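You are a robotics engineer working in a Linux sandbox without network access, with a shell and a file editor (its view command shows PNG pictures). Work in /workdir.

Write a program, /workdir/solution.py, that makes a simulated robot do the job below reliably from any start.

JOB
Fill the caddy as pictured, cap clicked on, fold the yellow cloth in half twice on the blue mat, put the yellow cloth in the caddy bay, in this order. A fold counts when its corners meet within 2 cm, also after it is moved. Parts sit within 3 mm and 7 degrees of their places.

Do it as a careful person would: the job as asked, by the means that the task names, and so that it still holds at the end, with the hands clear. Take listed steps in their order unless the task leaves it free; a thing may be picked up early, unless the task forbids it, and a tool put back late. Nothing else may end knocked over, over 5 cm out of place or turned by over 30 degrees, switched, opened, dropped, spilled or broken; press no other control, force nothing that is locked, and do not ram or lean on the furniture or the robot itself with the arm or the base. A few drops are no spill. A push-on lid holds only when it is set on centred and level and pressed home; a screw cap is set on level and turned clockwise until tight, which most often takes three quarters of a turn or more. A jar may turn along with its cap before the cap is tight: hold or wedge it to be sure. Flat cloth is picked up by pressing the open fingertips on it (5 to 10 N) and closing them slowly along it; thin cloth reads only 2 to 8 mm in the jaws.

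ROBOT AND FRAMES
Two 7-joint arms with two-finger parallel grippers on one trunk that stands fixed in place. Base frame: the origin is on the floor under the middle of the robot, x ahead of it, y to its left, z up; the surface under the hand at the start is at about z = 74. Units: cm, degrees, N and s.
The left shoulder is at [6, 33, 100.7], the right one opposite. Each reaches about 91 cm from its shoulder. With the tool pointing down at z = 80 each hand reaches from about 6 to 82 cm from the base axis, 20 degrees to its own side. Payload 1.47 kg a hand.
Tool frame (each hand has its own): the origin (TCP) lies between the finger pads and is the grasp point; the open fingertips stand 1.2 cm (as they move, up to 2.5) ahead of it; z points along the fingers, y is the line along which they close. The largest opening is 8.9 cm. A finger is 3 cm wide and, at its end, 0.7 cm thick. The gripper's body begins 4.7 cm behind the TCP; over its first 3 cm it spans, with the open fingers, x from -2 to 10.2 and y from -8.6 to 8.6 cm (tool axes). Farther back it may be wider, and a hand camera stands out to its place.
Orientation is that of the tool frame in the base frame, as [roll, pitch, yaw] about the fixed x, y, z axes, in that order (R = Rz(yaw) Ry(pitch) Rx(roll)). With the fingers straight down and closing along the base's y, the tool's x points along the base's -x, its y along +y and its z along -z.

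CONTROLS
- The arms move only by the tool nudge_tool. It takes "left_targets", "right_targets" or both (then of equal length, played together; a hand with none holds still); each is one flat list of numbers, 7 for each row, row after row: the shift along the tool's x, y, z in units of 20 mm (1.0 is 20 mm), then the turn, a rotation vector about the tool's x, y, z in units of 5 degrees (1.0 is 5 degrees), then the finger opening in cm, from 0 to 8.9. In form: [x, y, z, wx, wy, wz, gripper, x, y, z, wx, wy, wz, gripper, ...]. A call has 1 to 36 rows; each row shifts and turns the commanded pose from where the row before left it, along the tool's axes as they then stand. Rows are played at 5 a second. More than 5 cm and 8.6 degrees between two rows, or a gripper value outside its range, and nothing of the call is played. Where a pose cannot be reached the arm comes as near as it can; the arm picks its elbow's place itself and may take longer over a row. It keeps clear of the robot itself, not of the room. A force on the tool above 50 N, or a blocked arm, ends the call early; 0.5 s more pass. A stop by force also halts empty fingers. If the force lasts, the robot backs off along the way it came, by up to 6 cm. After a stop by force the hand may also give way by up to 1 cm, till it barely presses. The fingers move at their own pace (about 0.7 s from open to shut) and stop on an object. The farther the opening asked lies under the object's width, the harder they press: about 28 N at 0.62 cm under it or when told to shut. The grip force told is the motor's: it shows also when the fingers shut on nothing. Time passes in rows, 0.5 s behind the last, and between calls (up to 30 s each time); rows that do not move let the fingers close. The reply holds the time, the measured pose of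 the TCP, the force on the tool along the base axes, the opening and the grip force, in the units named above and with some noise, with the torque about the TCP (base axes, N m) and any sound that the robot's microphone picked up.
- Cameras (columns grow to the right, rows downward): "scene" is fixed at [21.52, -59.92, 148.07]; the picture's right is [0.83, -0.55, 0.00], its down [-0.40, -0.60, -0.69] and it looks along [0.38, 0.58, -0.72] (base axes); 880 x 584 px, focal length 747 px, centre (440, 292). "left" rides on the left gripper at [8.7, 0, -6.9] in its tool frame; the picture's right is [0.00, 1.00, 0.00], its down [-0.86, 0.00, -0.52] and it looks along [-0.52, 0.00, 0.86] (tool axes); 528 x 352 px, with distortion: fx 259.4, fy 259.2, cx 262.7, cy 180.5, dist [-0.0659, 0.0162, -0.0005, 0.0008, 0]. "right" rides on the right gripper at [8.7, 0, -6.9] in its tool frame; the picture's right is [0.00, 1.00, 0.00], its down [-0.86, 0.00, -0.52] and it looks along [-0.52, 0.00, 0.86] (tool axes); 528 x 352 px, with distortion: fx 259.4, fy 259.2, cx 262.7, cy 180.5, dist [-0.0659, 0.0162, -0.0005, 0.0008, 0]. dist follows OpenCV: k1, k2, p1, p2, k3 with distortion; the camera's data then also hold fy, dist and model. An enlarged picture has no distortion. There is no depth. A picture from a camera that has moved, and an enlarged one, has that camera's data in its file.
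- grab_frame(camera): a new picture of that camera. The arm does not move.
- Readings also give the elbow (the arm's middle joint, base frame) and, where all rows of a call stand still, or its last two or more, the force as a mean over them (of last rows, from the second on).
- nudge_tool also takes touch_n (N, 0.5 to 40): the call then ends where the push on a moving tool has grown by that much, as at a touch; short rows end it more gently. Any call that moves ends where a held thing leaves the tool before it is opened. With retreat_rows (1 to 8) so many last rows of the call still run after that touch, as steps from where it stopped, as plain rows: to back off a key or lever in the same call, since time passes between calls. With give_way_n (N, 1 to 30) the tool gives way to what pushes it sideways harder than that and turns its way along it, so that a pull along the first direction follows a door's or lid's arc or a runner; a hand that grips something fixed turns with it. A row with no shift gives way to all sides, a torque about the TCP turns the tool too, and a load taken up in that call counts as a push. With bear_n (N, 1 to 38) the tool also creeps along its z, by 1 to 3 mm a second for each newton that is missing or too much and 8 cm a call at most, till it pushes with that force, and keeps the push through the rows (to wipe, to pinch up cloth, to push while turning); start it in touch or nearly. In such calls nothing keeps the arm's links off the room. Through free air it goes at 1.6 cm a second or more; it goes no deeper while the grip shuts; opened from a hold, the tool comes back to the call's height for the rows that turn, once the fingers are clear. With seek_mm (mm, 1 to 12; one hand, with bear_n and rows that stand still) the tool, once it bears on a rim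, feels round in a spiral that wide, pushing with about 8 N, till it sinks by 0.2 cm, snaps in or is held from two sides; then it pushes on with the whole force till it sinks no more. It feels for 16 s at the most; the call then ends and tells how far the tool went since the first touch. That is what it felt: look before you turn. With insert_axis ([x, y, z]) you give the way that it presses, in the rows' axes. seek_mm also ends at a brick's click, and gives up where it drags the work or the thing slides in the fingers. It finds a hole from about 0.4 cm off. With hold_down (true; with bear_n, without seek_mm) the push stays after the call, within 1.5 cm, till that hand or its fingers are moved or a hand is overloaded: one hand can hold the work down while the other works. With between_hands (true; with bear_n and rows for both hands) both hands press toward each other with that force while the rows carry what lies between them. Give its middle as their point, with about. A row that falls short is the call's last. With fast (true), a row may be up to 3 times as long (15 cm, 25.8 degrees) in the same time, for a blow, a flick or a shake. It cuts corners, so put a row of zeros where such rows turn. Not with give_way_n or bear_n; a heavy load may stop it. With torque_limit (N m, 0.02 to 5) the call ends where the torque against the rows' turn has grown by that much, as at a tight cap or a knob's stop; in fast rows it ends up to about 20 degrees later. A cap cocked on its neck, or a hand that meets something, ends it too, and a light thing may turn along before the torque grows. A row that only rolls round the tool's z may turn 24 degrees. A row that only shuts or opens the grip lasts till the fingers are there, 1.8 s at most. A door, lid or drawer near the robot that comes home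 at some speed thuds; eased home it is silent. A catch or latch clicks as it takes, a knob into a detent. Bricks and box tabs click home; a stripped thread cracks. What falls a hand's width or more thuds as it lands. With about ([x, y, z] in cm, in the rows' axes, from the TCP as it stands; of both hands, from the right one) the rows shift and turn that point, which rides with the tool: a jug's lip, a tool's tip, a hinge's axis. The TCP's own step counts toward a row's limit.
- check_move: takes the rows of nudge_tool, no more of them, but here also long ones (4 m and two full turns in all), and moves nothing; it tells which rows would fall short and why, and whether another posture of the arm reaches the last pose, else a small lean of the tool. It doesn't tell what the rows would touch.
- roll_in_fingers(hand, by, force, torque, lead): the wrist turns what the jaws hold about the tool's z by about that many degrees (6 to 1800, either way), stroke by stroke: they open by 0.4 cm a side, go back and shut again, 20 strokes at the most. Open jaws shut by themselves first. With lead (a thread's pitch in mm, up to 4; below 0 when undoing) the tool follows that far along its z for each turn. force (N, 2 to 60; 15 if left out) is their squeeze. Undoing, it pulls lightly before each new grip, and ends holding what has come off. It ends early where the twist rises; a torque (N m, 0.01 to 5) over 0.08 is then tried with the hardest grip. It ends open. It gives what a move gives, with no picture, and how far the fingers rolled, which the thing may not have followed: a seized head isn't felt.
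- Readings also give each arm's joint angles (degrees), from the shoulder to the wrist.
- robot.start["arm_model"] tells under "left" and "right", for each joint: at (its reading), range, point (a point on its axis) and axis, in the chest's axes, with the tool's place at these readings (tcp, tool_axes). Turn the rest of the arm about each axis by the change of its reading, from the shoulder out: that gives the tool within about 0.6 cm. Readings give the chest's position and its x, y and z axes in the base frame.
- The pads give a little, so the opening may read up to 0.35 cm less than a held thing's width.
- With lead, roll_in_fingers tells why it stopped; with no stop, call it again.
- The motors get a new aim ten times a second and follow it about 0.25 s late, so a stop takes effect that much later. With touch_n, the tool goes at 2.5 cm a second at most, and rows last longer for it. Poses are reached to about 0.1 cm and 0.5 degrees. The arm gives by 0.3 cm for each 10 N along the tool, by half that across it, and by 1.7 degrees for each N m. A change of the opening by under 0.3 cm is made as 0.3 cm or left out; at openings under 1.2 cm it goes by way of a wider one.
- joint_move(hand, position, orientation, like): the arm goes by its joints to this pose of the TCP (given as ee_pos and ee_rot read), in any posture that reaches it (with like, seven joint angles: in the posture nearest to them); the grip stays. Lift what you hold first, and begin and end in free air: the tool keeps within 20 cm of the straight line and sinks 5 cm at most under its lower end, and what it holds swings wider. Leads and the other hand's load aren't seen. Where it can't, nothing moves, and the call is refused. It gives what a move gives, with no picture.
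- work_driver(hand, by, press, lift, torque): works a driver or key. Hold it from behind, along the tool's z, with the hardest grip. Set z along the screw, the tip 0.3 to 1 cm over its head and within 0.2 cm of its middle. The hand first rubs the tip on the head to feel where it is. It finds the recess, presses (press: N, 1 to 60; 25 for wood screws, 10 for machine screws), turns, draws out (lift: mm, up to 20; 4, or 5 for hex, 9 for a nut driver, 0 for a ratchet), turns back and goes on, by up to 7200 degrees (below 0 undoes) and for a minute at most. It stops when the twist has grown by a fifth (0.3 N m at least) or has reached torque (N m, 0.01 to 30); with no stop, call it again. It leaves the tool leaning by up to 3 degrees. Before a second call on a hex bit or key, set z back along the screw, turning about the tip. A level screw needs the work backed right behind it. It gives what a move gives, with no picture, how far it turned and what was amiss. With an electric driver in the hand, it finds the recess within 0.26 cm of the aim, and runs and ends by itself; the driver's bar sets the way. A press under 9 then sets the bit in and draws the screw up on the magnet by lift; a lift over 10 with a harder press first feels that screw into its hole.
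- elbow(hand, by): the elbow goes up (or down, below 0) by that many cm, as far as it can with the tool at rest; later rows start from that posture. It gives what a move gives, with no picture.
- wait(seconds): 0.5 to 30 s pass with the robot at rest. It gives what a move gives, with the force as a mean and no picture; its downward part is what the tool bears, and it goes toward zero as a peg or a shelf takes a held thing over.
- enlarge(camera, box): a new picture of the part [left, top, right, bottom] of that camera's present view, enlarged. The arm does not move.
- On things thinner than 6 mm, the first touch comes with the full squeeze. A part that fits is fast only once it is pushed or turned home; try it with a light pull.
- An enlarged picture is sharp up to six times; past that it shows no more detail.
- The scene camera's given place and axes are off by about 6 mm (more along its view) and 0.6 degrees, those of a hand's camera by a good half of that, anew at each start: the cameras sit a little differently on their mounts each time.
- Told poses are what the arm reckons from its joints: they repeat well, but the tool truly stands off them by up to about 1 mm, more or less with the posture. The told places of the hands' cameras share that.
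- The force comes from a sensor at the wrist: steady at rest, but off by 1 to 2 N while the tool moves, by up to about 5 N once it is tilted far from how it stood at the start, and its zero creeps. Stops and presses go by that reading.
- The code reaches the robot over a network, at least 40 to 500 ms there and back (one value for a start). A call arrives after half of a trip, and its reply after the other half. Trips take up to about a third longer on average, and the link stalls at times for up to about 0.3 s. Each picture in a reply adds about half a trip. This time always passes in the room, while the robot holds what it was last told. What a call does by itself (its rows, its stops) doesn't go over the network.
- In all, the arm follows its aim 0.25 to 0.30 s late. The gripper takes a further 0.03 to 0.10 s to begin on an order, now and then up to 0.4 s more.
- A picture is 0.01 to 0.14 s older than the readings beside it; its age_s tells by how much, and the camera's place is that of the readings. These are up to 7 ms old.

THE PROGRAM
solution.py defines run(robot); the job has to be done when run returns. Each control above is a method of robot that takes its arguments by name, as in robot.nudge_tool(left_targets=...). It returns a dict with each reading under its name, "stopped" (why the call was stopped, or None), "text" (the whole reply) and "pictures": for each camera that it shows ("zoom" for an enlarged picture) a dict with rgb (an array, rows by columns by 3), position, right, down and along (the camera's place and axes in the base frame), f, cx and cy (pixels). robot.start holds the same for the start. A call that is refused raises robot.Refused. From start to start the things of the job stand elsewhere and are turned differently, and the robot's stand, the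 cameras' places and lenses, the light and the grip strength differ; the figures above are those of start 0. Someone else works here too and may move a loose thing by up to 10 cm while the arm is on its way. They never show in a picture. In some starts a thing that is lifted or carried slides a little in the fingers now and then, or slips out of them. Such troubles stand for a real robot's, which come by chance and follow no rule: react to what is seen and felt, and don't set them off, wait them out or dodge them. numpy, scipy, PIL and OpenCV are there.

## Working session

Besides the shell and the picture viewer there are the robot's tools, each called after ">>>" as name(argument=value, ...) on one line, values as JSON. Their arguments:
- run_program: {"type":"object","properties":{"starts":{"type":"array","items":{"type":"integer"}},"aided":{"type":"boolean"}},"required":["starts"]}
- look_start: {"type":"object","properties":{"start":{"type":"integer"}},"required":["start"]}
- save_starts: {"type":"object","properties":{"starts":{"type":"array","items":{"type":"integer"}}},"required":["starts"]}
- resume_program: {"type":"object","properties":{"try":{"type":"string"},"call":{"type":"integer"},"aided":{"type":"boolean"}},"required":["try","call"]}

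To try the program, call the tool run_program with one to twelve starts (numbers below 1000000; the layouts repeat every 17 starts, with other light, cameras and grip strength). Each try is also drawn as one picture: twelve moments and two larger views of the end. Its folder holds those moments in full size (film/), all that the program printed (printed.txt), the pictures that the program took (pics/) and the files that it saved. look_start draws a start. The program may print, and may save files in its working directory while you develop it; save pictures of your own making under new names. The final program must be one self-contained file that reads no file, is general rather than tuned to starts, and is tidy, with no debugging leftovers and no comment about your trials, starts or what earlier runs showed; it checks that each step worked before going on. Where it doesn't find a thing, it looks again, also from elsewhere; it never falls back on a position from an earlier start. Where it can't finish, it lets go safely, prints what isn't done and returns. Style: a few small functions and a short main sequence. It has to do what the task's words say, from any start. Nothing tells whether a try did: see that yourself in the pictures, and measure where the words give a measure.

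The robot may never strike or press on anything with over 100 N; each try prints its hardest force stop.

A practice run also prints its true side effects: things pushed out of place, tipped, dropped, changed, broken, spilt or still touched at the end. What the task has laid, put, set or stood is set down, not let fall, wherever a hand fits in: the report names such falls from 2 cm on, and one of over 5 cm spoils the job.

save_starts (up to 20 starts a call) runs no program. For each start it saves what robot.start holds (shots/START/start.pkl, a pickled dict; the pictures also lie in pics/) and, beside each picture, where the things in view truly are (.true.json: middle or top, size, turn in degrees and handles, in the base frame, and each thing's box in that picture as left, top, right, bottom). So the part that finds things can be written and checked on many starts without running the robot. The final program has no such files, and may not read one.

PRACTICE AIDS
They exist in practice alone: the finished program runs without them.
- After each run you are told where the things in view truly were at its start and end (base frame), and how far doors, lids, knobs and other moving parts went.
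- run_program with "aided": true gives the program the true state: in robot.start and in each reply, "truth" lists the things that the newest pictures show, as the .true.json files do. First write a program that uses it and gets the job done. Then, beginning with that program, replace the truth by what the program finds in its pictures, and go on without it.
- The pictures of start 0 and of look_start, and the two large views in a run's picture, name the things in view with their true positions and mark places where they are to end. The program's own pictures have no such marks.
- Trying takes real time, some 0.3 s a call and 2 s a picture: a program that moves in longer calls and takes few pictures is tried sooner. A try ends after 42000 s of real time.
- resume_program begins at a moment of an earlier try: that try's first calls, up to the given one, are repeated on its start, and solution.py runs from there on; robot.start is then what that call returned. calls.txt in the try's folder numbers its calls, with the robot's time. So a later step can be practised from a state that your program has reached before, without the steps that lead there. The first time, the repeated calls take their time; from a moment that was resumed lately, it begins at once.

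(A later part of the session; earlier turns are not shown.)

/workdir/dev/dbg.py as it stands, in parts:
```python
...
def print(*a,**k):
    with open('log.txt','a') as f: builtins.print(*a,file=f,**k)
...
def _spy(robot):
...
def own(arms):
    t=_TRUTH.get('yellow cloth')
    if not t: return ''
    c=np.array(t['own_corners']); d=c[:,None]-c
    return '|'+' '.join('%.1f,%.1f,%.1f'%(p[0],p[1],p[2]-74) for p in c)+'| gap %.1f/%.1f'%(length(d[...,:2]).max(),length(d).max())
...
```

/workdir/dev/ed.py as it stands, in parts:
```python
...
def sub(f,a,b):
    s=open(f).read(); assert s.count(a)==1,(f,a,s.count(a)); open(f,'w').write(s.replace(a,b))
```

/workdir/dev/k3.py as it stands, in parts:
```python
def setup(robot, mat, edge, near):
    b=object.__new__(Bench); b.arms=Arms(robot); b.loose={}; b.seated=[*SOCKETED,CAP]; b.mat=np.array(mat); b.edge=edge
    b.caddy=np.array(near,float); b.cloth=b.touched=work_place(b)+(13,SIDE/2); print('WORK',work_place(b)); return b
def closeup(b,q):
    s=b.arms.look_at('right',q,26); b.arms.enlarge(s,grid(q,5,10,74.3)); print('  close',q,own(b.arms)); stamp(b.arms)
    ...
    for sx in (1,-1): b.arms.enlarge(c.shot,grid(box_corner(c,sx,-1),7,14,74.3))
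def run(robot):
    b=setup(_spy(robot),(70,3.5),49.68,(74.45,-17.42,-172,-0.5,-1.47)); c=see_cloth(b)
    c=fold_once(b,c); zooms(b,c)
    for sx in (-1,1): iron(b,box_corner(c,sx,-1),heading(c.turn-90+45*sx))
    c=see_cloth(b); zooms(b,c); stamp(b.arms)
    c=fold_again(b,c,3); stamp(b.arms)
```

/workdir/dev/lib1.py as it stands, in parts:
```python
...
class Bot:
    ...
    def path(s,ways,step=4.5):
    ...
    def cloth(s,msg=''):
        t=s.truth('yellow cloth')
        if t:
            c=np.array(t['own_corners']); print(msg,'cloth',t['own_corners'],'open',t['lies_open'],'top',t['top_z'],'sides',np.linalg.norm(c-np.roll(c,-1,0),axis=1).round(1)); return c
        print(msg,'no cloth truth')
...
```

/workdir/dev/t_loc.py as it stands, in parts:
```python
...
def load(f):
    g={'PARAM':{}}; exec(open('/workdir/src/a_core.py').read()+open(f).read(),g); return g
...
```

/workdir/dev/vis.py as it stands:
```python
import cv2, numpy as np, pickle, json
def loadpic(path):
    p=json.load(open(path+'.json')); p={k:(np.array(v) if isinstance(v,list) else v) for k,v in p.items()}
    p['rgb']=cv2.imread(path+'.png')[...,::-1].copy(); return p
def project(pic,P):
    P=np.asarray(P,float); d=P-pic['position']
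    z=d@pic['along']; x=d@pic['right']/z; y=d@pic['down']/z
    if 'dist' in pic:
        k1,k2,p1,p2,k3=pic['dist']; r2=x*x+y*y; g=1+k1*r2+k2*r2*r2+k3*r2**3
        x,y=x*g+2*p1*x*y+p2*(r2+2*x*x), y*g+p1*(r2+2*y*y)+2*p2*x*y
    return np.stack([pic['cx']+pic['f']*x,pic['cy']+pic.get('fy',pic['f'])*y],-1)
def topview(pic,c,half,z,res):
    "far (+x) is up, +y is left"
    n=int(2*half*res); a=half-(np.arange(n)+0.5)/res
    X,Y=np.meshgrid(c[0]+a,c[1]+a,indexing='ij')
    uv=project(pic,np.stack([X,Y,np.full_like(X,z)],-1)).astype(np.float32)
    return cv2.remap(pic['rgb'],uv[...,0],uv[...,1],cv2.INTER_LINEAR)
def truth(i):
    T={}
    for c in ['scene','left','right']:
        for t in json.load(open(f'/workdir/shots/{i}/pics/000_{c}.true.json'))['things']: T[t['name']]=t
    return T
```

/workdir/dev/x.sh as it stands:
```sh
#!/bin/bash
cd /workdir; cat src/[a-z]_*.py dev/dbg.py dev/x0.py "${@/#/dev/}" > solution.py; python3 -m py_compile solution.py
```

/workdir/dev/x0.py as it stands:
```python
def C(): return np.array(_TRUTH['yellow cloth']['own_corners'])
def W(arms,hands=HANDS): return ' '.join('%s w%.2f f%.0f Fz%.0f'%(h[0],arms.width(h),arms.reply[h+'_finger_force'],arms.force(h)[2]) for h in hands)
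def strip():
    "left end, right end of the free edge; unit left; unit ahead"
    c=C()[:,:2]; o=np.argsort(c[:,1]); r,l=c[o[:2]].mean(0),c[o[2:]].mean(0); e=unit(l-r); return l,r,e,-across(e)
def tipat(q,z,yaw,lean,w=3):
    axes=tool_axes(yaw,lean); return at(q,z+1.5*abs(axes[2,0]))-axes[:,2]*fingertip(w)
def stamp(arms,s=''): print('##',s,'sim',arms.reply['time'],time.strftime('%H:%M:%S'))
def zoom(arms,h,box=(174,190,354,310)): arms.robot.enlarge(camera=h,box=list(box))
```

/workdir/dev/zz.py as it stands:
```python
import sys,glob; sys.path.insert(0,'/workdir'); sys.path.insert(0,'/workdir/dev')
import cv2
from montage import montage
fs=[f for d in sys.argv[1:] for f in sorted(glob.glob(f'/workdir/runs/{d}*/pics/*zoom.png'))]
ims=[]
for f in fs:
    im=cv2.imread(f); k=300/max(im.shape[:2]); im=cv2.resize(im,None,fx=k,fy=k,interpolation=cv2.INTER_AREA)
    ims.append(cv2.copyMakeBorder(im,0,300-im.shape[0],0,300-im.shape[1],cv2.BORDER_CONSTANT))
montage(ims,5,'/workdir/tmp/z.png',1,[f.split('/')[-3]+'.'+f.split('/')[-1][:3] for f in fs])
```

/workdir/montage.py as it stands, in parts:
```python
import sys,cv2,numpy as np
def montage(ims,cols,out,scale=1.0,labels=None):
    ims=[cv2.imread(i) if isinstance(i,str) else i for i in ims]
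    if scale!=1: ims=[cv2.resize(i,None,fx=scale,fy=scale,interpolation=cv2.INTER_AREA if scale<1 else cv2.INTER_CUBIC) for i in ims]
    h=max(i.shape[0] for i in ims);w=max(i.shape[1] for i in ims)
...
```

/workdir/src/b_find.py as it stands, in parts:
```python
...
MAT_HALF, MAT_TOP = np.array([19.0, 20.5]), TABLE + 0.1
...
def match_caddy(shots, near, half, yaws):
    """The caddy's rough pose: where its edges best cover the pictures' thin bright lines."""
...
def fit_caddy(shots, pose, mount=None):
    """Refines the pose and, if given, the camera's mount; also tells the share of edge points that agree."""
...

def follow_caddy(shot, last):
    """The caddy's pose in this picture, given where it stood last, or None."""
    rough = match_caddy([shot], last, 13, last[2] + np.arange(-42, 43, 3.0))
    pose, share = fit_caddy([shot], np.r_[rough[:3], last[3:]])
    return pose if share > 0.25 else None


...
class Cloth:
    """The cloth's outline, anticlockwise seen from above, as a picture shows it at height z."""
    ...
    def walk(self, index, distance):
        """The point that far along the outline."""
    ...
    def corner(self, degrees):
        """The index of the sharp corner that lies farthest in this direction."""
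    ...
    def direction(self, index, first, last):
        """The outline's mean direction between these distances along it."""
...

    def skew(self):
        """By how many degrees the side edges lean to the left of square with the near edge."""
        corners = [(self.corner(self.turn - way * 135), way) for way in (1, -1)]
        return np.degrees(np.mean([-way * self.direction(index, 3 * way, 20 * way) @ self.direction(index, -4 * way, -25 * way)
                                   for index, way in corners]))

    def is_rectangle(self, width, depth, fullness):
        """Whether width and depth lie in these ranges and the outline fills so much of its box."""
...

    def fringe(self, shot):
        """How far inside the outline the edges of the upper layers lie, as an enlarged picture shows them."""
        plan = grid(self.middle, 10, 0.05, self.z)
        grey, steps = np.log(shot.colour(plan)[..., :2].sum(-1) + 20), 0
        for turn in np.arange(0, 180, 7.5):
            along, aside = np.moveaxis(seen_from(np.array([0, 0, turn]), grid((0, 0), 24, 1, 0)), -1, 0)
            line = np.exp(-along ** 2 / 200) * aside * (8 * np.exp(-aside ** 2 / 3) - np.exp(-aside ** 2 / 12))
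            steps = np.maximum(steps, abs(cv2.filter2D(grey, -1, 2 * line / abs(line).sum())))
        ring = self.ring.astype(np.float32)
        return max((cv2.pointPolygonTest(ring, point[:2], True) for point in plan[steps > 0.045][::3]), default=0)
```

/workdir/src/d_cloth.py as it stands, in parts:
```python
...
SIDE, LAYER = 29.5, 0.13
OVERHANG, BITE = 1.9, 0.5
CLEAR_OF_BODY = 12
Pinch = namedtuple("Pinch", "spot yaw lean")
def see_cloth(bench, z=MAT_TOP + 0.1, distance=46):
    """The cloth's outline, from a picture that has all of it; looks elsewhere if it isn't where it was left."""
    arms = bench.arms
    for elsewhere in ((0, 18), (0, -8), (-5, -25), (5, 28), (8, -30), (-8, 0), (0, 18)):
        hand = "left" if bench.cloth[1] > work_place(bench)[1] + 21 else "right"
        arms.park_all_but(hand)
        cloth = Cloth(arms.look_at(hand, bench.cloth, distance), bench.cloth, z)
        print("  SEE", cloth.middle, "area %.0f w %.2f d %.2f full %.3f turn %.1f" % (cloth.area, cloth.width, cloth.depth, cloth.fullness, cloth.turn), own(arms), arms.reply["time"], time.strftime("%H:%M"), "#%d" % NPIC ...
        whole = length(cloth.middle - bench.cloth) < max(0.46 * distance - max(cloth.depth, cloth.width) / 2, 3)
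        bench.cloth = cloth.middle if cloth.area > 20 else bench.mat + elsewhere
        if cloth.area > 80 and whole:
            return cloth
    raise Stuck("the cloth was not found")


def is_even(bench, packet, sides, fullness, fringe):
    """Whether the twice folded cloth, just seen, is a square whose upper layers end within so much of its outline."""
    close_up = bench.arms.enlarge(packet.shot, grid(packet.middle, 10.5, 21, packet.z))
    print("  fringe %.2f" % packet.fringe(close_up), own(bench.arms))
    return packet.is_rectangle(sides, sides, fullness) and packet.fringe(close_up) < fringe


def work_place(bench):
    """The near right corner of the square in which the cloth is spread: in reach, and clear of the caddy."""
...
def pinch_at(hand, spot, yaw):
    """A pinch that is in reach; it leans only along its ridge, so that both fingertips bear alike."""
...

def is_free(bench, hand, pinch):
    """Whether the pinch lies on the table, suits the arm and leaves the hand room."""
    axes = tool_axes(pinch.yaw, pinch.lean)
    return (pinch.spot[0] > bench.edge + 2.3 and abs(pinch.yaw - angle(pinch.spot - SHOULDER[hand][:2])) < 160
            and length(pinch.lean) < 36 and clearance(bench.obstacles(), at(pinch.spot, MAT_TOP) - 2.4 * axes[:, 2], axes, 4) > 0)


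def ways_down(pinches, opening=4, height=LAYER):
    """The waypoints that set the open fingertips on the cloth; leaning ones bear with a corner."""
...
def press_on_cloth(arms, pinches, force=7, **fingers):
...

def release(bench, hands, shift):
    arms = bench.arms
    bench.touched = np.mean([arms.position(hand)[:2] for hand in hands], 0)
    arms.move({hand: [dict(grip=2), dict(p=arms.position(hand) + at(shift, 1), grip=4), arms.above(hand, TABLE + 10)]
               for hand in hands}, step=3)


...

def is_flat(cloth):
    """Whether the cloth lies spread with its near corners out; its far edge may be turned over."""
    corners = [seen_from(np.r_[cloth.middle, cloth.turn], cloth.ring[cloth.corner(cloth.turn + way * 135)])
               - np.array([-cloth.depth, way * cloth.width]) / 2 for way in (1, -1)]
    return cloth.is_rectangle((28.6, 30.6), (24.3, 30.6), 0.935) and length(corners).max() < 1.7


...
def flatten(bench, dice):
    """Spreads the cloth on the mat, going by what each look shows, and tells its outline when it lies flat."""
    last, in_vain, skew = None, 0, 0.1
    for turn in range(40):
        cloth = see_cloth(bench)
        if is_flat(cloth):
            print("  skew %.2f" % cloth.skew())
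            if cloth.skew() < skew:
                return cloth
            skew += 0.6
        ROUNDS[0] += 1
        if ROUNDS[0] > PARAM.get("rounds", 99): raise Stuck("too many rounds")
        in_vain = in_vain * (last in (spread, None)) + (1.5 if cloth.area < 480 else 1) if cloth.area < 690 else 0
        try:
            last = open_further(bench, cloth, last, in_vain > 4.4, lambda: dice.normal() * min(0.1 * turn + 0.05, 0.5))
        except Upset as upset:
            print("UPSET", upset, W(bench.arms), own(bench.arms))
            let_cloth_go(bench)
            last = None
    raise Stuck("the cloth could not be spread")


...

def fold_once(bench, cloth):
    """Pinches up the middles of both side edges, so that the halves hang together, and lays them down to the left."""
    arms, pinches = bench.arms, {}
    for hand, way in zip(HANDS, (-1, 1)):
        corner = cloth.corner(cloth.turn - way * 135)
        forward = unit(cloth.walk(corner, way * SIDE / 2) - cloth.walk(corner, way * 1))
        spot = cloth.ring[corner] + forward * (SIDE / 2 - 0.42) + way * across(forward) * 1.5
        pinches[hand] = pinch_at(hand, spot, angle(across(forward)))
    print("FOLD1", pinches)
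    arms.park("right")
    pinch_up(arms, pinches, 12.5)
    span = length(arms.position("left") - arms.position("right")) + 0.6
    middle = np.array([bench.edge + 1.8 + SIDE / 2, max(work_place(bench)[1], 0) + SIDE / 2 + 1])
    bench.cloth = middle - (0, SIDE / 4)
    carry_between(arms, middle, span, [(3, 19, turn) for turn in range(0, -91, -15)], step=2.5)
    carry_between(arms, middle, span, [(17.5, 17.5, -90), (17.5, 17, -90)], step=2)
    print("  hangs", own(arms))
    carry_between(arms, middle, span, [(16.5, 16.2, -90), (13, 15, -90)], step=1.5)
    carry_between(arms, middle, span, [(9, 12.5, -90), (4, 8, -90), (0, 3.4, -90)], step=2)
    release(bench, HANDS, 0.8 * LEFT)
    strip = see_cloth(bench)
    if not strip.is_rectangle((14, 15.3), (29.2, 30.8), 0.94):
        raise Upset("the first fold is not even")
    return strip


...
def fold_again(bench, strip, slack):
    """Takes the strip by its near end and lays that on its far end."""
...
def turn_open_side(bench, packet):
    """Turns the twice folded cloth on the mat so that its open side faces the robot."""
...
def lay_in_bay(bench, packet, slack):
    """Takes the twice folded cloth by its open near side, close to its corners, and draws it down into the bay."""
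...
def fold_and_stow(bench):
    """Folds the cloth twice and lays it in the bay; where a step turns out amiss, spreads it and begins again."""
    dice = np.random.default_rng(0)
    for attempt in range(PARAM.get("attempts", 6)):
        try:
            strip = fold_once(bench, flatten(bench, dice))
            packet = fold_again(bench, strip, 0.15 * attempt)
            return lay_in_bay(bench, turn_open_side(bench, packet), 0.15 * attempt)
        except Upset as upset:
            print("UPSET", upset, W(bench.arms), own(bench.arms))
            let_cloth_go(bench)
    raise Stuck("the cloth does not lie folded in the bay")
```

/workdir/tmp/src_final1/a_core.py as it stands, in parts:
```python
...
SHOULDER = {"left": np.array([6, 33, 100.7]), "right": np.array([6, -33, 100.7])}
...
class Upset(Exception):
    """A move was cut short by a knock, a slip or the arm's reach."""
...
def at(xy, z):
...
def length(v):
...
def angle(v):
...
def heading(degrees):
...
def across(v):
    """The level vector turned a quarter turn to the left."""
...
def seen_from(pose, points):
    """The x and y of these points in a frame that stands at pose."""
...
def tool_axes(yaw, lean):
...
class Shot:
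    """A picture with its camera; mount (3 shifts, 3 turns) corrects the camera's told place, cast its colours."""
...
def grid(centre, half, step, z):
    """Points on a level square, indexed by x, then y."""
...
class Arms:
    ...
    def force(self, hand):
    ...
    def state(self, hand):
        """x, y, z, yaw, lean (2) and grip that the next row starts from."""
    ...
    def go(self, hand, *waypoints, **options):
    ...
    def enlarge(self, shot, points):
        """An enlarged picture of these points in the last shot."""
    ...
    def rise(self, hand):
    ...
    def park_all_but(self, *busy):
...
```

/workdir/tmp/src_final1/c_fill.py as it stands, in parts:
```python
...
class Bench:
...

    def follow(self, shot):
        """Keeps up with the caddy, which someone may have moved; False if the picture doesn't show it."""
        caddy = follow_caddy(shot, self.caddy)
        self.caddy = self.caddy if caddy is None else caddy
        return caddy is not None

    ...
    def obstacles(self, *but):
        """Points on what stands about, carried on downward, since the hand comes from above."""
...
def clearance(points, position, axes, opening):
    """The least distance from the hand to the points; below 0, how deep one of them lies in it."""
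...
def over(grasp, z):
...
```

```bash
cd /workdir; cat dev/ed.py; python3 - <<'E'
import sys; sys.path.insert(0,'dev')
from ed import *
sub(B,'''def follow_caddy(shot, last):
    """The caddy's pose in this picture, given where it stood last, or None."""
    rough = match_caddy([shot], last, 13, last[2] + np.arange(-42, 43, 3.0))
    pose, share = fit_caddy([shot], np.r_[rough[:3], last[3:]])
    return pose if share > 0.25 else None
''','''def follow_caddy(shot, last, least):
    """The caddy's pose, given where it stood last, if this picture shows at least this share of it; else None."""
    rough = match_caddy([shot], last, 13, last[2] + np.arange(-42, 43, 3.0))
    pose, share = fit_caddy([shot], np.r_[rough[:3], last[3:]])
    return pose if share > least else None
''')
sub(C,'''    def follow(self, shot):
        """Keeps up with the caddy, which someone may have moved; False if the picture doesn't show it."""
        caddy = follow_caddy(shot, self.caddy)
''','''    def follow(self, shot, least=0.25):
        """Keeps up with the caddy, which someone may have moved; False if the picture doesn't show it."""
        caddy = follow_caddy(shot, self.caddy, least)
''')
sub(B,'''    def skew(self):''','''    def tip(self, bearing):
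        """Where the edges would meet that run to the box's corner at this bearing."""
        index = (self.ring @ heading(self.turn + bearing)).argmax()
        (start, along), (other, side) = ((self.walk(index, 7 * way), self.direction(index, 4 * way, 11 * way)) for way in (1, -1))
        return start + along * ((other - start) @ across(side)) / (along @ across(side))

    def skew(self):''')
sub(B,'''    def fringe(self, shot):
        """How far inside the outline the edges of the upper layers lie, as an enlarged picture shows them."""
        plan = grid(self.middle, 10, 0.05, self.z)
''','''    def fringe(self, shot, centre, half):
        """How far inside the outline the edges of the upper layers lie in this square, as an enlarged picture shows them."""
        plan = grid(centre, half, 0.05, self.z)
''')
sub(D,'''        whole = length(cloth.middle''','''        bench.follow(cloth.shot, 0.35)
        whole = length(cloth.middle''')
sub(D,'''def is_even(bench, packet, sides, fullness, fringe):
    """Whether the twice folded cloth, just seen, is a square whose upper layers end within so much of its outline."""
    close_up = bench.arms.enlarge(packet.shot, grid(packet.middle, 10.5, 21, packet.z))
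    print("  fringe %.2f" % packet.fringe(close_up), own(bench.arms))
    return packet.is_rectangle(sides, sides, fullness) and packet.fringe(close_up) < fringe
''','''def fringe_at(arms, cloth, centre, half):
    """How far inside the outline of the cloth, just seen, its upper layers end around this place."""
    fringe = cloth.fringe(arms.enlarge(cloth.shot, grid(centre, max(half + 0.5, 7), 1, cloth.z)), centre, half)
    print("  fringe %.2f" % fringe, centre, own(arms))
    return fringe


def is_even(bench, packet, sides, fullness, fringe):
    """Whether the twice folded cloth is a square whose upper layers end within so much of its outline."""
    return fringe_at(bench.arms, packet, packet.middle, 10) < fringe and packet.is_rectangle(sides, sides, fullness)
''')
sub(D,'''def is_free(bench, hand, pinch):
    """Whether the pinch lies on the table, suits the arm and leaves the hand room."""
    axes = tool_axes(pinch.yaw, pinch.lean)
    return (pinch.spot[0] > bench.edge + 2.3 and abs(pinch.yaw - angle(pinch.spot - SHOULDER[hand][:2])) < 160
            and length(pinch.lean) < 36 and clearance(bench.obstacles(), at(pinch.spot, MAT_TOP) - 2.4 * axes[:, 2], axes, 4) > 0)
''','''def is_free(bench, hand, pinch, margin=2.3):
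    """Whether the pinch lies so far on the table, suits the arm and has nothing beside the hand or between its fingers."""
    axes, points = tool_axes(pinch.yaw, pinch.lean), bench.obstacles()
    room = min(clearance(points, at(pinch.spot, MAT_TOP) - 2.4 * axes[:, 2], axes, opening) for opening in (0, 2, 4))
    return (pinch.spot[0] > bench.edge + margin and abs(pinch.yaw - angle(pinch.spot - SHOULDER[hand][:2])) < 160
            and length(pinch.lean) < 36 and room > 0.1)
''')
sub(D,'''def release(bench, hands, shift):''','''def stroke_flat(bench, tip, outward, layers):
    """Strokes outward over a curled corner, just clear of the flat cloth, and presses its crease."""
    arms, hand = bench.arms, "left" if tip[1] > work_place(bench)[1] + 20 else "right"
    pinch = min((pinch_at(hand, tip - 1.5 * outward, angle(outward) + turn) for turn in (90, -90)), key=lambda one: abs(one.yaw - 25))
    print("STROKE", hand, pinch, is_free(bench, hand, pinch, 0), own(arms))
    if is_free(bench, hand, pinch, 0):
        way = ways_down({hand: pinch}, 1, layers * LAYER + 0.15)[hand]
        arms.park_all_but(hand)
        arms.go(hand, *[dict(stop, p=stop["p"] - at(4.5 * outward, 0)) for stop in way])
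        arms.go(hand, way[-1], step=0.8)
        print("  stroked", arms.force(hand), own(arms))
        arms.go(hand, *[{}] * 6, bear_n=5)
        arms.rise(hand)
        print("  pressed", own(arms))


def smooth_corners(bench, cloth, layers, bearings):
    """Strokes flat those of these corners that have curled up; tells the cloth's outline after that."""
    tips = [(cloth.tip(bearing), heading(cloth.turn + bearing)) for bearing in bearings]
    print("  tips", [length(cloth.ring - tip).min() for tip, _ in tips])
    curled = [(tip, outward) for tip, outward in tips
              if length(cloth.ring - tip).min() > 0.9 or layers > 1 and fringe_at(bench.arms, cloth, tip, 4) > 1]
    for tip, outward in curled:
        stroke_flat(bench, tip, outward, layers)
    return see_cloth(bench) if curled else cloth


def release(bench, hands, shift):''')
E
cat src/[a-z]_*.py dev/dbg.py > tmp/cur.py; cat > dev/t_tip.py <<'E'
import sys,glob,pickle,os,re; sys.path.insert(0,'/workdir'); sys.path.insert(0,'/workdir/dev')
from vis import *
import importlib.util
spec=importlib.util.spec_from_file_location('S','/workdir/tmp/cur.py'); S=importlib.util.module_from_spec(spec); spec.loader.exec_module(S)
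D=pickle.load(open('/workdir/tmp/outlines.pkl','rb')); F=[];T=[]
for d,o in D.items():
    first=True
    for n,f,a,w,dp,fu,dev,m,t in o:
        kind='F' if a>690 and fu>0.93 else 'S' if 13.5<w<16 and dp>28 and fu>0.93 else None
        if kind=='S' and not first: continue
        first=kind!='S'
        if not kind: continue
        C=S.Cloth(S.Shot(loadpic(f[:-4]),np.zeros(6)),m,74.2)
        for b in ((135,-135) if kind=='F' else (-45,-135)):
            v=S.length(C.ring-C.tip(b)).min(); (F if kind=='F' else T).append(v)
            if v>0.7: print(kind,d[-12:],n,b,'%.2f'%v,end=' | ')
print(); print(len(F),np.percentile(F,[50,75,90,95]),len(T),np.percentile(T,[50,75,90,95]))
for base,zs in ((252,(253,254)),(265,(266,267))):
    d='/workdir/runs/058_start110/pics/'; C=S.Cloth(S.Shot(loadpic(d+'%d_right'%base),np.zeros(6)),np.array([64,8.]),74.2)
    print([round(C.fringe(S.Shot(loadpic(d+'%d_zoom'%z),np.zeros(6)),C.tip(b),4),2) for z,b in zip(zs,(-45,-135))])
E
python3 dev/t_tip.py
```

```text
A,B,C,D,M='/workdir/src/a_core.py','/workdir/src/b_find.py','/workdir/src/c_fill.py','/workdir/src/d_cloth.py','/workdir/src/z_main.py'
def sub(f,a,b):
    s=open(f).read(); assert s.count(a)==1,(f,a,s.count(a)); open(f,'w').write(s.replace(a,b))
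S /045_start16 96 -135 0.72 | S s/045_start8 131 -45 1.17 | F s/045_start9 75 -135 1.12 | S /046_start40 188 -135 0.76 | S /046_start42 254 -45 1.38 | F /046_start42 363 -135 0.74 | F /046_start49 410 -135 0.79 | S /046_start50 314 -135 0.75 | F /048_start51 212 -135 0.93 | S /048_start51 247 -135 0.70 | F /052_start73 175 -135 1.39 | F /052_start79 211 135 0.92 | S /054_start16 96 -135 1.05 | F /054_start16 401 135 0.92 | F s/054_start9 319 135 1.21 | S s/054_start9 353 -45 1.08 | F 056_start102 306 135 1.51 | F 056_start108 424 -135 2.12 | F 056_start108 457 -135 2.26 | F 056_start108 489 -135 1.89 | F 056_start108 521 -135 1.82 | F 056_start108 554 -135 1.78 | F 056_start108 618 -135 1.65 | F 056_start108 652 135 0.74 | F 056_start108 652 -135 1.66 | F 056_start108 684 135 0.76 | F 056_start108 684 -135 1.66 | F 056_start108 716 135 0.73 | F 056_start108 716 -135 1.38 | F 056_start110 579 -135 1.26 | F 056_start110 635 135 0.85 | F 056_start110 651 -135 1.14 | F 056_start110 683 -135 1.19 | S 056_start110 717 -135 0.80 | 
304 [0.32 0.47 0.66 1.09] 162 [0.29 0.45 0.59 0.7 ]
[0.21, 1.38]
[0.43, 0.33]
```

```bash
cd /workdir; python3 - <<'E'
import sys; sys.path.insert(0,'dev')
from ed import *
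sub(D,'''length(cloth.ring - tip).min() > 0.9 or layers > 1 and fringe_at(bench.arms, cloth, tip, 4) > 1]''','''length(cloth.ring - tip).min() > CURL or layers > 1 and fringe_at(bench.arms, cloth, tip, 4) > CURL]''')
sub(D,'''OVERHANG, BITE = 1.9, 0.5
''','''OVERHANG, BITE, CURL = 1.9, 0.5, 0.8
''')
sub(D,'''def is_flat(cloth):
    """Whether the cloth lies spread with its near corners out; its far edge may be turned over."""
    corners = [seen_from(np.r_[cloth.middle, cloth.turn], cloth.ring[cloth.corner(cloth.turn + way * 135)])
               - np.array([-cloth.depth, way * cloth.width]) / 2 for way in (1, -1)]
    return cloth.is_rectangle((28.6, 30.6), (24.3, 30.6), 0.935) and length(corners).max() < 1.7
''','''def is_spread(cloth):
    """Whether the cloth lies open; its far edge may be turned over."""
    return cloth.is_rectangle((28.6, 30.6), (24.3, 30.6), 0.935)


def corners_short(cloth):
    """By how much the near corners fall short of the box around the cloth."""
    return max(length(seen_from(np.r_[cloth.middle, cloth.turn], cloth.ring[cloth.corner(cloth.turn + way * 135)])
                      - np.array([-cloth.depth, way * cloth.width]) / 2) for way in (1, -1))
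''')
sub(D,'''    last, in_vain, skew = None, 0, 0.1
    for turn in range(40):
        cloth = see_cloth(bench)
        if is_flat(cloth):
            print("  skew %.2f" % cloth.skew())
            if cloth.skew() < skew:
                return cloth
            skew += 0.6
''','''    last, in_vain, short, skew = None, 0, 1.7, 0.1
    for turn in range(40):
        cloth = see_cloth(bench)
        if cloth.is_rectangle((28, 31), (23, 31), 0.9):
            cloth = smooth_corners(bench, cloth, 1, (135, -135))
        if is_spread(cloth):
            print("  short %.2f skew %.2f" % (corners_short(cloth), cloth.skew()))
            if corners_short(cloth) > short:
                short += 0.15
            elif cloth.skew() > skew:
                skew += 0.6
            else:
                return cloth
''')
sub(D,'''        raise Upset("the first fold is not even")
    return strip
''','''        raise Upset("the first fold is not even")
    return smooth_corners(bench, strip, 2, (-45, -135))
''')
sub(D,'''strip, 0.15 * attempt)''','''strip, 0.1 * attempt)''')
sub(D,'''packet), 0.15 * attempt)''','''packet), 0.1 * attempt)''')
s=open('dev/k3.py').read()
s=s[:s.index('def closeup')]+'''def run(robot):
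    b=setup(_spy(robot),(70.2,3.5),49.68,(74.45,-17.42,-172,-0.5,-1.47)); c=see_cloth(b); print(b.caddy)
    c=fold_once(b,c); stamp(b.arms); fringe_at(b.arms,c,c.tip(-135),4)
    c=fold_again(b,c,3); stamp(b.arms)
    lay_in_bay(b,turn_open_side(b,c),3); stamp(b.arms)
'''
open('dev/k3.py','w').write(s)
E
dev/x.sh k3.py
```

```text
(no output)
```

>>> resume_program(try="056_start110", call=194, aided=true)

```text
start 110: the program ran to its end; ended at 610 s after 92 calls; force stops 0; side effects: none; picture: runs/059_start110/film.png
truly, at the start (base frame, cm): white caddy middle [74.5, -17.4, 75.4], turned -172.0 degrees; screen spray middle [60.0, -42.5, 79.3], turned 134.0 degrees; dust brush middle [56.6, -29.3, 78.4], turned -128.0 degrees; swab tube middle [53.4, -40.6, 78.0], turned -23.0 degrees; cleaning putty pot middle [58.9, -19.3, 76.1], turned -179.0 degrees; spray cap middle [83.0, -37.7, 75.4], turned 76.0 degrees; yellow cloth middle [74.4, 23.8, 75.7], its own corners [[79.6, 29.6, 74.7], [70.9, 26.5, 74.1], [64.3, 13.8, 74.2], [85.1, 21.1, 74.2]], 29% lying open; blue mat top [70.2, 3.5, 74.1], turned -90.0 degrees; caddy bay top [74.0, -13.9, 74.6], turned -172.0 degrees; white charging lead middle [62.6, -51.5, 74.2]; wide white plug middle [74.0, -48.8, 74.4], turned -90.0 degrees; slim white plug middle [74.0, -54.2, 74.4], turned -90.0 degrees
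truly, at the end (base frame, cm): white caddy middle [74.5, -17.4, 75.4], turned -172.0 degrees; screen spray middle [83.0, -26.0, 79.8], turned 124.0 degrees; dust brush middle [78.5, -26.6, 78.9], turned -147.0 degrees; swab tube middle [74.7, -27.2, 78.4], turned -2.0 degrees; cleaning putty pot middle [69.4, -27.9, 76.5], turned -149.0 degrees; spray cap middle [83.0, -26.0, 84.1], turned 105.0 degrees; yellow cloth middle [74.6, -13.8, 75.0], its own corners [[69.3, -21.2, 75.3], [72.5, -16.8, 74.8], [68.6, -22.1, 74.7], [68.5, -21.9, 74.6]], 27% lying open; blue mat top [70.2, 3.5, 74.1], turned -90.0 degrees; caddy bay top [74.0, -14.0, 74.6], turned -172.0 degrees; marker pen middle [34.0, 53.6, 86.9], turned 5.0 degrees; desk fan speed dial middle [30.8, 67.2, 90.7], turned to 0.0 degrees (shut 0.0, open 120.0); ink pad middle [15.0, 58.6, 86.8], turned 0.0 degrees; desk fan middle [32.1, 74.1, 105.9], turned -10.0 degrees; caddy leaflet middle [99.9, 1.4, 87.3], turned -90.0 degrees; wide white plug middle [74.0, -48.8, 74.4], turned -90.0 degrees; blue cased phone middle [88.2, -50.1, 78.9], turned -90.0 degrees
truly, parts that move: desk fan speed dial turns from 0 (shut) to 120 (open) degrees: 0 at the start, 0 to 0 on the way, 0 at the end
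```

```bash
cd /workdir; cut -c1-230 runs/059_start110/log.txt; python3 dev/zz.py 059
```

```text
WORK [51.2  -0.72]
  SEE [65.38 13.37] area 753 w 29.36 d 26.35 full 0.973 turn -1.6 |52.1,-0.8,0.2 74.5,1.2,0.4 76.6,27.9,0.8 52.9,28.4,0.1| gap 37.7/37.7 409.4 01:54 #0
[  74.45  -17.42 -172.     -0.5    -1.47]
FOLD1 {'left': Pinch(spot=array([67.12, 26.29]), yaw=89.16601819259826, lean=array([0., 0.])), 'right': Pinch(spot=array([66.41,  0.73]), yaw=89.15044046759839, lean=array([0.06, 4.  ]))}
  pinched l w0.27 f7 Fz-0 r w0.27 f6 Fz-0 |53.4,-1.0,0.2 72.7,1.5,0.3 74.5,28.0,0.9 54.1,28.3,0.1| gap 35.9/35.9
  hangs |51.5,-0.8,2.1 52.6,-2.6,2.0 81.4,-1.8,3.1 80.7,-1.8,2.5| gap 29.9/29.9
  SEE [65.74  9.85] area 422 w 14.59 d 30.00 full 0.965 turn 0.1 |51.5,3.3,0.2 53.4,4.0,3.3 81.2,2.8,0.4 80.7,2.8,0.2| gap 29.7/29.7 450.0 01:58 #1
  tips [0.2614189741628101, 0.806608056216956]
  fringe 0.19 [80.32  2.71] |51.5,3.3,0.2 53.4,4.0,3.3 81.2,2.8,0.4 80.7,2.8,0.2| gap 29.7/29.7
STROKE right Pinch(spot=array([52.25,  3.92]), yaw=-44.895226508378975, lean=array([0., 0.])) True |51.5,3.3,0.2 53.4,4.0,3.3 81.2,2.8,0.4 80.7,2.8,0.2| gap 29.7/29.7
  stroked [ 0.3 -0.9  0. ] |49.1,0.3,0.0 51.0,1.5,3.4 78.8,2.4,0.4 78.5,2.4,0.2| gap 29.8/29.8
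  pressed |49.0,0.3,0.0 50.8,1.4,3.3 78.8,2.3,0.4 78.4,2.4,0.2| gap 29.9/29.9
  SEE [62.64  8.12] area 422 w 14.74 d 30.08 full 0.951 turn 4.9 |49.0,0.3,0.0 50.8,1.4,3.3 78.8,2.3,0.4 78.4,2.4,0.2| gap 29.9/29.9 461.1 01:59 #2
##  sim 461.1 01:59:56
  fringe 1.58 [48.89 -0.06] |49.0,0.3,0.0 50.8,1.4,3.3 78.8,2.3,0.4 78.4,2.4,0.2| gap 29.9/29.9
SLIDE [62.64  8.12] 4.919729709625244 [62.28  8.12] -4.919729709625244 [62.74  7.98 76.17 94.8   0.02 -0.2 ]
  SEE [62.33  8.  ] area 418 w 14.76 d 30.03 full 0.944 turn 2.3 |48.6,0.8,-0.4 50.1,1.8,3.2 78.2,1.7,0.4 77.8,1.7,0.2| gap 29.6/29.6 480.7 02:01 #3
EDGE left 5.704957022130763 45 |48.6,0.8,-0.4 50.1,1.8,3.2 78.2,1.7,0.4 77.8,1.7,0.2| gap 29.6/29.6
  under [-0.3 -0.8  0.3] |48.5,0.9,1.0 50.6,1.5,3.5 78.2,1.7,0.4 77.8,1.7,0.2| gap 29.7/29.7
  gripped l w0.23 f28 Fz0 |48.8,0.9,1.5 52.3,3.5,3.0 78.2,1.7,0.4 77.8,1.7,0.2| gap 29.4/29.4
  freed l w0.27 f28 Fz0 |51.2,0.8,4.9 54.7,4.3,4.6 78.2,1.7,0.4 77.8,1.7,0.2| gap 27.0/27.4
  placed l w0.27 f28 Fz0 [74.02  6.85 78.45 94.66 14.85 -0.01] |74.9,2.1,3.1 74.0,5.8,0.4 78.4,1.7,0.4 78.0,1.7,0.2| gap 6.0/6.0
PAT Grasp(score=0.8839514958011567, point=array([74.68,  3.56, 77.37]), yaw=50.000000000000014, lean=array([19.28, 22.98]), opening=0) |77.0,2.2,2.1 74.0,5.8,0.4 78.3,1.7,0.4 77.9,1.7,0.2| gap 5.9/5.9
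  patted |77.1,2.1,0.8 73.5,5.8,0.4 78.3,1.7,0.4 77.9,1.7,0.2| gap 6.3/6.3
  SEE [69.99  8.23] area 208 w 14.91 d 14.62 full 0.954 turn 2.6 |77.1,2.1,0.8 73.5,5.8,0.4 78.3,1.7,0.4 77.9,1.7,0.2| gap 6.3/6.3 522.4 02:04 #4
PACKET pose [62.3   8.    2.32] strip 30.07726393326803 14.742152316708177 extent [ 0.4  -7.57] [15.03  7.41] |77.1,2.1,0.8 73.5,5.8,0.4 78.3,1.7,0.4 77.9,1.7,0.2| gap 6.3/6.3
  fringe 0.94 [69.99  8.23] |77.1,2.1,0.8 73.5,5.8,0.4 78.3,1.7,0.4 77.9,1.7,0.2| gap 6.3/6.3
##  sim 522.4 02:04:48
SLIDE [69.99  8.23] 2.6138863563537598 [60.68  9.73] -92.61388635635376 [69.16  8.51 76.35 92.7   0.12 -0.39]
  SEE [60.37  9.12] area 208 w 14.71 d 14.90 full 0.949 turn 1.3 |54.4,2.7,0.8 58.2,6.2,0.4 54.0,1.5,0.4 54.0,1.9,0.2| gap 6.3/6.3 546.6 02:06 #5
SLIDE [60.37  9.12] 1.2792367935180664 [54.91  9.12] -1.2792367935180664 [60.41  9.01 76.36 91.1   0.1   0.  ]
  SEE [55.27  9.3 ] area 210 w 14.75 d 15.01 full 0.947 turn 1.6 |49.1,2.9,0.6 52.9,6.3,0.4 48.7,1.7,-0.1 48.8,2.0,-0.2| gap 6.2/6.2 569.0 02:08 #7
EDGE right 6.094329089044951 45 |49.1,2.9,0.6 52.9,6.3,0.4 48.7,1.7,-0.1 48.8,2.0,-0.2| gap 6.2/6.2
  under [ 0.  -0.1 -0.3] |49.3,2.8,1.4 52.9,6.3,0.4 48.7,1.7,1.0 48.8,2.1,0.8| gap 6.2/6.3
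  gripped r w0.46 f28 Fz1 |49.3,2.7,1.9 52.7,6.3,0.4 48.9,1.7,1.8 48.9,2.2,1.4| gap 6.0/6.1
  freed r w0.46 f28 Fz-0 |51.6,2.8,5.1 53.8,6.2,1.9 51.0,1.7,4.9 51.1,2.0,4.7| gap 5.3/6.1
  over r w0.46 f28 Fz-0 [ 78.87 -15.33 103.89  98.35  29.65   4.56] |80.7,-18.4,28.7 81.4,-14.8,24.7 80.2,-19.5,28.6 80.1,-19.2,28.4| gap 4.9/6.2 [  74.11  -17.47 -171.94    0.     -0.13]
  caddy True [  74.81  -17.95 -171.54    0.     -0.14] [[74.5, -17.4, 75.4], -172.0, 1]
  laid r w0.46 f28 Fz2 [ 68.76 -17.57  78.26  98.7   29.46   4.51] |70.2,-20.8,2.8 72.3,-16.9,0.8 69.6,-21.8,2.7 69.5,-21.3,2.6| gap 5.6/5.9
PAT Grasp(score=1.1768149839319388, point=array([ 70.36, -19.8 ,  77.35]), yaw=30.000000000000007, lean=array([0., 0.]), opening=0) |69.3,-21.2,1.4 72.4,-16.9,0.8 68.6,-22.1,0.7 68.4,-21.9,0.6| gap 6.4/6.4
  patted |69.3,-21.2,1.3 72.5,-16.8,0.8 68.6,-22.1,0.7 68.5,-21.9,0.6| gap 6.6/6.6
  SEE [ 74.43 -14.02] area 215 w 14.90 d 15.16 full 0.953 turn 9.2 |69.3,-21.2,1.3 72.5,-16.8,0.8 68.6,-22.1,0.7 68.5,-21.9,0.6| gap 6.6/6.6 609.1 02:12 #9
BAY off [-0.79  0.1 ] inward [ 0.79 -0.1 ] |69.3,-21.2,1.3 72.5,-16.8,0.8 68.6,-22.1,0.7 68.5,-21.9,0.6| gap 6.6/6.6
  fringe 1.23 [ 74.43 -14.02] |69.3,-21.2,1.3 72.5,-16.8,0.8 68.6,-22.1,0.7 68.5,-21.9,0.6| gap 6.6/6.6
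##  sim 609.1 02:12:56
```

View /workdir/tmp/z.png

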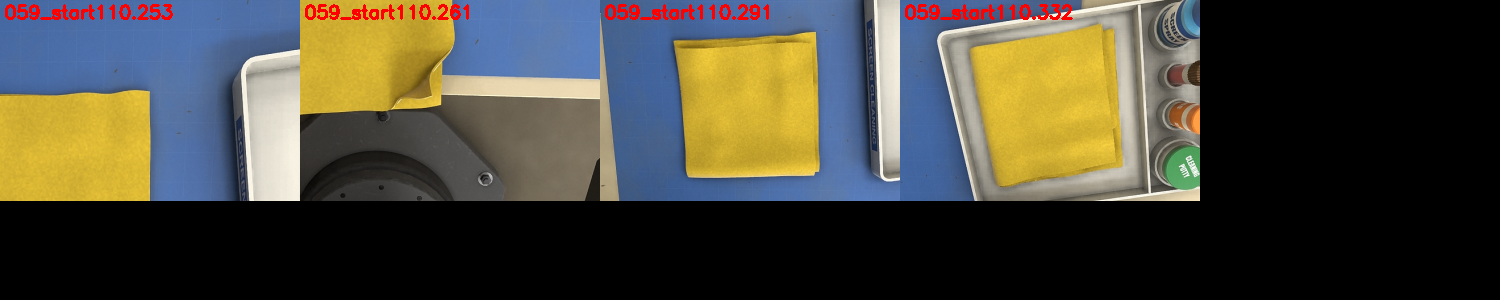

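```bash
cd /workdir; python3 - <<'E'
import sys; sys.path.insert(0,'dev')
from ed import *
s=open(D).read(); a=s.index('def stroke_flat'); b=s.index('def release(')
s=s[:a]+'''def stroke_flat(bench, tip, outward, layers):
    """Pins the cloth behind a curled corner with one fingertip and strokes the other outward over that corner."""
    arms, hand = bench.arms, "left" if tip[1] > work_place(bench)[1] + 20 else "right"
    pinch = min((pinch_at(hand, tip - 2 * outward, angle(outward) + turn) for turn in (90, -90)), key=lambda one: abs(one.yaw - 25))
    print("STROKE", hand, pinch, is_free(bench, hand, pinch, 0), own(arms))
    if is_free(bench, hand, pinch, 0):
        press_on_cloth(arms, {hand: Pinch(tip - 5.5 * outward, pinch.yaw, pinch.lean + 1.8 * outward)}, 5, opening=1.3, height=layers * LAYER)
        start = arms.state(hand)[:2]
        arms.go(hand, *[dict(xy=start + outward * way / 2, grip=1.3 + way) for way in np.arange(0.5, 6.1, 0.5)], {}, bear_n=5)
        print("  stroked", arms.force(hand), own(arms))
        arms.rise(hand)


def curl_at(arms, cloth, layers, bearing):
    """How much is missing at this corner of the cloth, just seen, or of its upper layer."""
    tip = cloth.tip(bearing)
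    print("  tip %.2f" % length(cloth.ring - tip).min())
    return max(length(cloth.ring - tip).min(), fringe_at(arms, cloth, tip, 4) if layers > 1 else 0)


def smooth_corners(bench, cloth, layers, bearings):
    """Strokes flat those of these corners that have curled up; tells the cloth's outline after that and the curl that is left."""
    for strokes_left in (2, 1, 0):
        curl, bearing = max((curl_at(bench.arms, cloth, layers, bearing), bearing) for bearing in bearings)
        if curl < 0.8 or not strokes_left:
            return cloth, curl
        stroke_flat(bench, cloth.tip(bearing), heading(cloth.turn + bearing), layers)
        cloth = see_cloth(bench)


'''+s[b:]
open(D,'w').write(s)
sub(D,'OVERHANG, BITE, CURL = 1.9, 0.5, 0.8','OVERHANG, BITE = 1.9, 0.5')
sub(D,'''            cloth = smooth_corners(bench, cloth, 1, (135, -135))''','''            cloth, _ = smooth_corners(bench, cloth, 1, (135, -135))''')
sub(D,'''    if not strip.is_rectangle((14, 15.3), (29.2, 30.8), 0.94):
        raise Upset("the first fold is not even")
    return smooth_corners(bench, strip, 2, (-45, -135))
''','''    if strip.is_rectangle((14, 15.3), (29.2, 30.8), 0.93):
        strip, curl = smooth_corners(bench, strip, 2, (-45, -135))
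        if curl < 1.25 + slack:
            return strip
    raise Upset("the first fold is not even")
''')
sub(D,'def fold_once(bench, cloth):','def fold_once(bench, cloth, slack):')
sub(D,'''            strip = fold_once(bench, flatten(bench, dice))
            packet = fold_again(bench, strip, 0.1 * attempt)
            return lay_in_bay(bench, turn_open_side(bench, packet), 0.1 * attempt)
''','''            slack = 0.1 * attempt
            packet = fold_again(bench, fold_once(bench, flatten(bench, dice), slack), slack)
            return lay_in_bay(bench, turn_open_side(bench, packet), slack)
''')
s=open('dev/k3.py').read()
s=s[:s.index('def run')]+'''def run(robot):
    b=setup(_spy(robot),(70.2,3.5),49.68,(74.45,-17.42,-172,-0.5,-1.47)); c=see_cloth(b); print(b.caddy)
    c=fold_once(b,c,3); stamp(b.arms)
    c=fold_again(b,c,3); stamp(b.arms)
'''
open('dev/k3.py','w').write(s)
E
dev/x.sh k3.py
```

```text
(no output)
```

>>> resume_program(try="056_start110", call=194, aided=true)

```text
start 110: the program ran to its end; ended at 525 s after 56 calls; force stops 0; side effects: none; picture: runs/060_start110/film.png
truly, at the start (base frame, cm): white caddy middle [74.5, -17.4, 75.4], turned -172.0 degrees; screen spray middle [60.0, -42.5, 79.3], turned 134.0 degrees; dust brush middle [56.6, -29.3, 78.4], turned -128.0 degrees; swab tube middle [53.4, -40.6, 78.0], turned -23.0 degrees; cleaning putty pot middle [58.9, -19.3, 76.1], turned -179.0 degrees; spray cap middle [83.0, -37.7, 75.4], turned 76.0 degrees; yellow cloth middle [74.4, 23.8, 75.7], its own corners [[79.6, 29.6, 74.7], [70.9, 26.5, 74.1], [64.3, 13.8, 74.2], [85.1, 21.1, 74.2]], 29% lying open; blue mat top [70.2, 3.5, 74.1], turned -90.0 degrees; caddy bay top [74.0, -13.9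, 74.6], turned -172.0 degrees; white charging lead middle [62.6, -51.5, 74.2]; wide white plug middle [74.0, -48.8, 74.4], turned -90.0 degrees; slim white plug middle [74.0, -54.2, 74.4], turned -90.0 degrees
truly, at the end (base frame, cm): white caddy middle [74.5, -17.4, 75.4], turned -172.0 degrees; screen spray middle [83.0, -26.0, 79.8], turned 124.0 degrees; dust brush middle [78.5, -26.6, 78.9], turned -147.0 degrees; cleaning putty pot middle [69.4, -27.9, 76.5], turned -149.0 degrees; spray cap middle [83.0, -26.0, 84.1], turned 105.0 degrees; yellow cloth middle [70.4, 9.8, 74.5], its own corners [[77.0, 3.7, 75.0], [77.3, 3.0, 75.0], [78.1, 3.1, 74.3], [77.8, 2.9, 74.2]], 27% lying open; blue mat top [70.2, 3.5, 74.1], turned -90.0 degrees; caddy bay top [74.0, -14.0, 74.6], turned -172.0 degrees; marker pen middle [34.0, 53.6, 86.9], turned 5.0 degrees; desk fan speed dial middle [30.8, 67.2, 90.7], turned to 0.0 degrees (shut 0.0, open 120.0); ink pad middle [15.0, 58.6, 86.8], turned 0.0 degrees; desk fan middle [32.1, 74.1, 105.9], turned -10.0 degrees; caddy leaflet middle [99.9, 1.4, 87.3], turned -90.0 degrees
truly, parts that move: desk fan speed dial turns from 0 (shut) to 120 (open) degrees: 0 at the start, 0 to 0 on the way, 0 at the end
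```

```bash
cd /workdir; cut -c1-200 runs/060_start110/log.txt; python3 dev/zz.py 060
```

```text
WORK [51.2  -0.72]
  SEE [65.38 13.37] area 753 w 29.36 d 26.35 full 0.973 turn -1.6 |52.1,-0.8,0.2 74.5,1.2,0.4 76.6,27.9,0.8 52.9,28.4,0.1| gap 37.7/37.7 409.4 02:14 #0
[  74.45  -17.42 -172.     -0.5    -1.47]
FOLD1 {'left': Pinch(spot=array([67.12, 26.29]), yaw=89.16601819259826, lean=array([0., 0.])), 'right': Pinch(spot=array([66.41,  0.73]), yaw=89.15044046759839, lean=array([0.06, 4.  ]))}
  pinched l w0.27 f10 Fz-0 r w0.27 f4 Fz-0 |53.4,-0.9,0.2 72.7,1.5,0.4 74.4,28.0,0.9 54.2,28.5,0.1| gap 35.7/35.7
  hangs |51.6,-0.7,1.9 52.6,-2.3,1.9 81.5,-1.7,3.3 80.8,-1.6,2.6| gap 29.9/29.9
  SEE [65.46  9.99] area 423 w 14.64 d 30.09 full 0.959 turn -0.1 |51.1,3.4,0.2 52.9,4.2,3.3 80.9,3.0,0.3 80.5,2.8,0.2| gap 29.8/29.8 449.9 02:19 #1
  tip 0.15
  fringe 0.27 [80.26  2.93] |51.1,3.4,0.2 52.9,4.2,3.3 80.9,3.0,0.3 80.5,2.8,0.2| gap 29.8/29.8
  tip 0.80
  fringe 1.39 [50.87  2.94] |51.1,3.4,0.2 52.9,4.2,3.3 80.9,3.0,0.3 80.5,2.8,0.2| gap 29.8/29.8
STROKE right Pinch(spot=array([52.29,  4.35]), yaw=-45.149826049804716, lean=array([0., 0.])) True |51.1,3.4,0.2 52.9,4.2,3.3 80.9,3.0,0.3 80.5,2.8,0.2| gap 29.8/29.8
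  stroked [ 0.9 -0.2  3. ] |50.8,3.2,0.2 51.0,2.3,0.7 80.7,2.9,0.3 80.4,2.8,0.2| gap 29.9/29.9
  SEE [65.16  9.89] area 425 w 14.61 d 30.09 full 0.967 turn 0.4 |50.8,3.1,0.2 50.9,2.3,0.7 80.7,2.9,0.3 80.3,2.8,0.2| gap 29.9/29.9 462.5 02:20 #2
  tip 0.19
  fringe 0.20 [79.96  2.9 ] |50.8,3.1,0.2 50.9,2.3,0.7 80.7,2.9,0.3 80.3,2.8,0.2| gap 29.9/29.9
  tip 0.07
  fringe 0.23 [50.65  2.77] |50.8,3.1,0.2 50.9,2.3,0.7 80.7,2.9,0.3 80.3,2.8,0.2| gap 29.9/29.9
##  sim 462.5 02:21:00
SLIDE [65.16  9.89] 0.39659786224365234 [62.28  9.89] -0.39659786224365234 [65.08  9.83 76.2  90.   -0.   -0.1 ]
  SEE [62.48  9.89] area 422 w 14.92 d 29.98 full 0.944 turn 1.6 |48.4,3.0,-0.5 48.4,2.1,-0.1 78.1,3.0,0.3 77.7,2.9,0.2| gap 29.7/29.7 483.6 02:22 #3
EDGE left 7.7879625961100665 45 |48.4,3.0,-0.5 48.4,2.1,-0.1 78.1,3.0,0.3 77.7,2.9,0.2| gap 29.7/29.7
  under [-0.2 -0.9  0.5] |48.3,3.0,1.0 48.5,2.2,1.4 78.1,3.0,0.3 77.7,2.9,0.2| gap 29.8/29.8
  gripped l w0.27 f28 Fz0 |48.5,3.0,1.5 48.6,2.2,1.5 78.1,3.0,0.3 77.7,2.9,0.2| gap 29.6/29.6
  freed l w0.23 f28 Fz0 |50.8,3.0,4.9 50.9,2.1,4.9 78.1,3.0,0.3 77.7,2.9,0.2| gap 27.3/27.7
  placed l w0.23 f28 Fz0 [74.35  8.62 78.43 93.17 12.91  0.11] |75.1,3.8,3.3 75.6,2.9,3.2 78.1,3.0,0.3 77.8,2.9,0.2| gap 3.1/4.3
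PAT Grasp(score=0.8617412686518648, point=array([74.73,  5.3 , 77.37]), yaw=40.0, lean=array([22.98, 19.28]), opening=0) |77.0,3.7,1.0 77.3,2.9,1.0 78.1,3.0,0.3 77.8,2.9,0.2| gap 1.3/1.5
  patted |77.0,3.7,1.0 77.3,3.0,1.0 78.1,3.1,0.3 77.8,2.9,0.2| gap 1.3/1.4
  SEE [70.08  9.88] area 210 w 14.97 d 14.70 full 0.954 turn 0.6 |77.0,3.7,1.0 77.3,3.0,1.0 78.1,3.1,0.3 77.8,2.9,0.2| gap 1.3/1.4 524.2 02:24 #4
PACKET pose [62.42  9.89  1.58] strip 30.093045189290432 14.608272117352017 extent [ 0.2 -7.6] [14.95  7.38] |77.0,3.7,1.0 77.3,3.0,1.0 78.1,3.1,0.3 77.8,2.9,0.2| gap 1.3/1.4
  fringe 1.52 [70.08  9.88] |77.0,3.7,1.0 77.3,3.0,1.0 78.1,3.1,0.3 77.8,2.9,0.2| gap 1.3/1.4
##  sim 524.2 02:24:56
```

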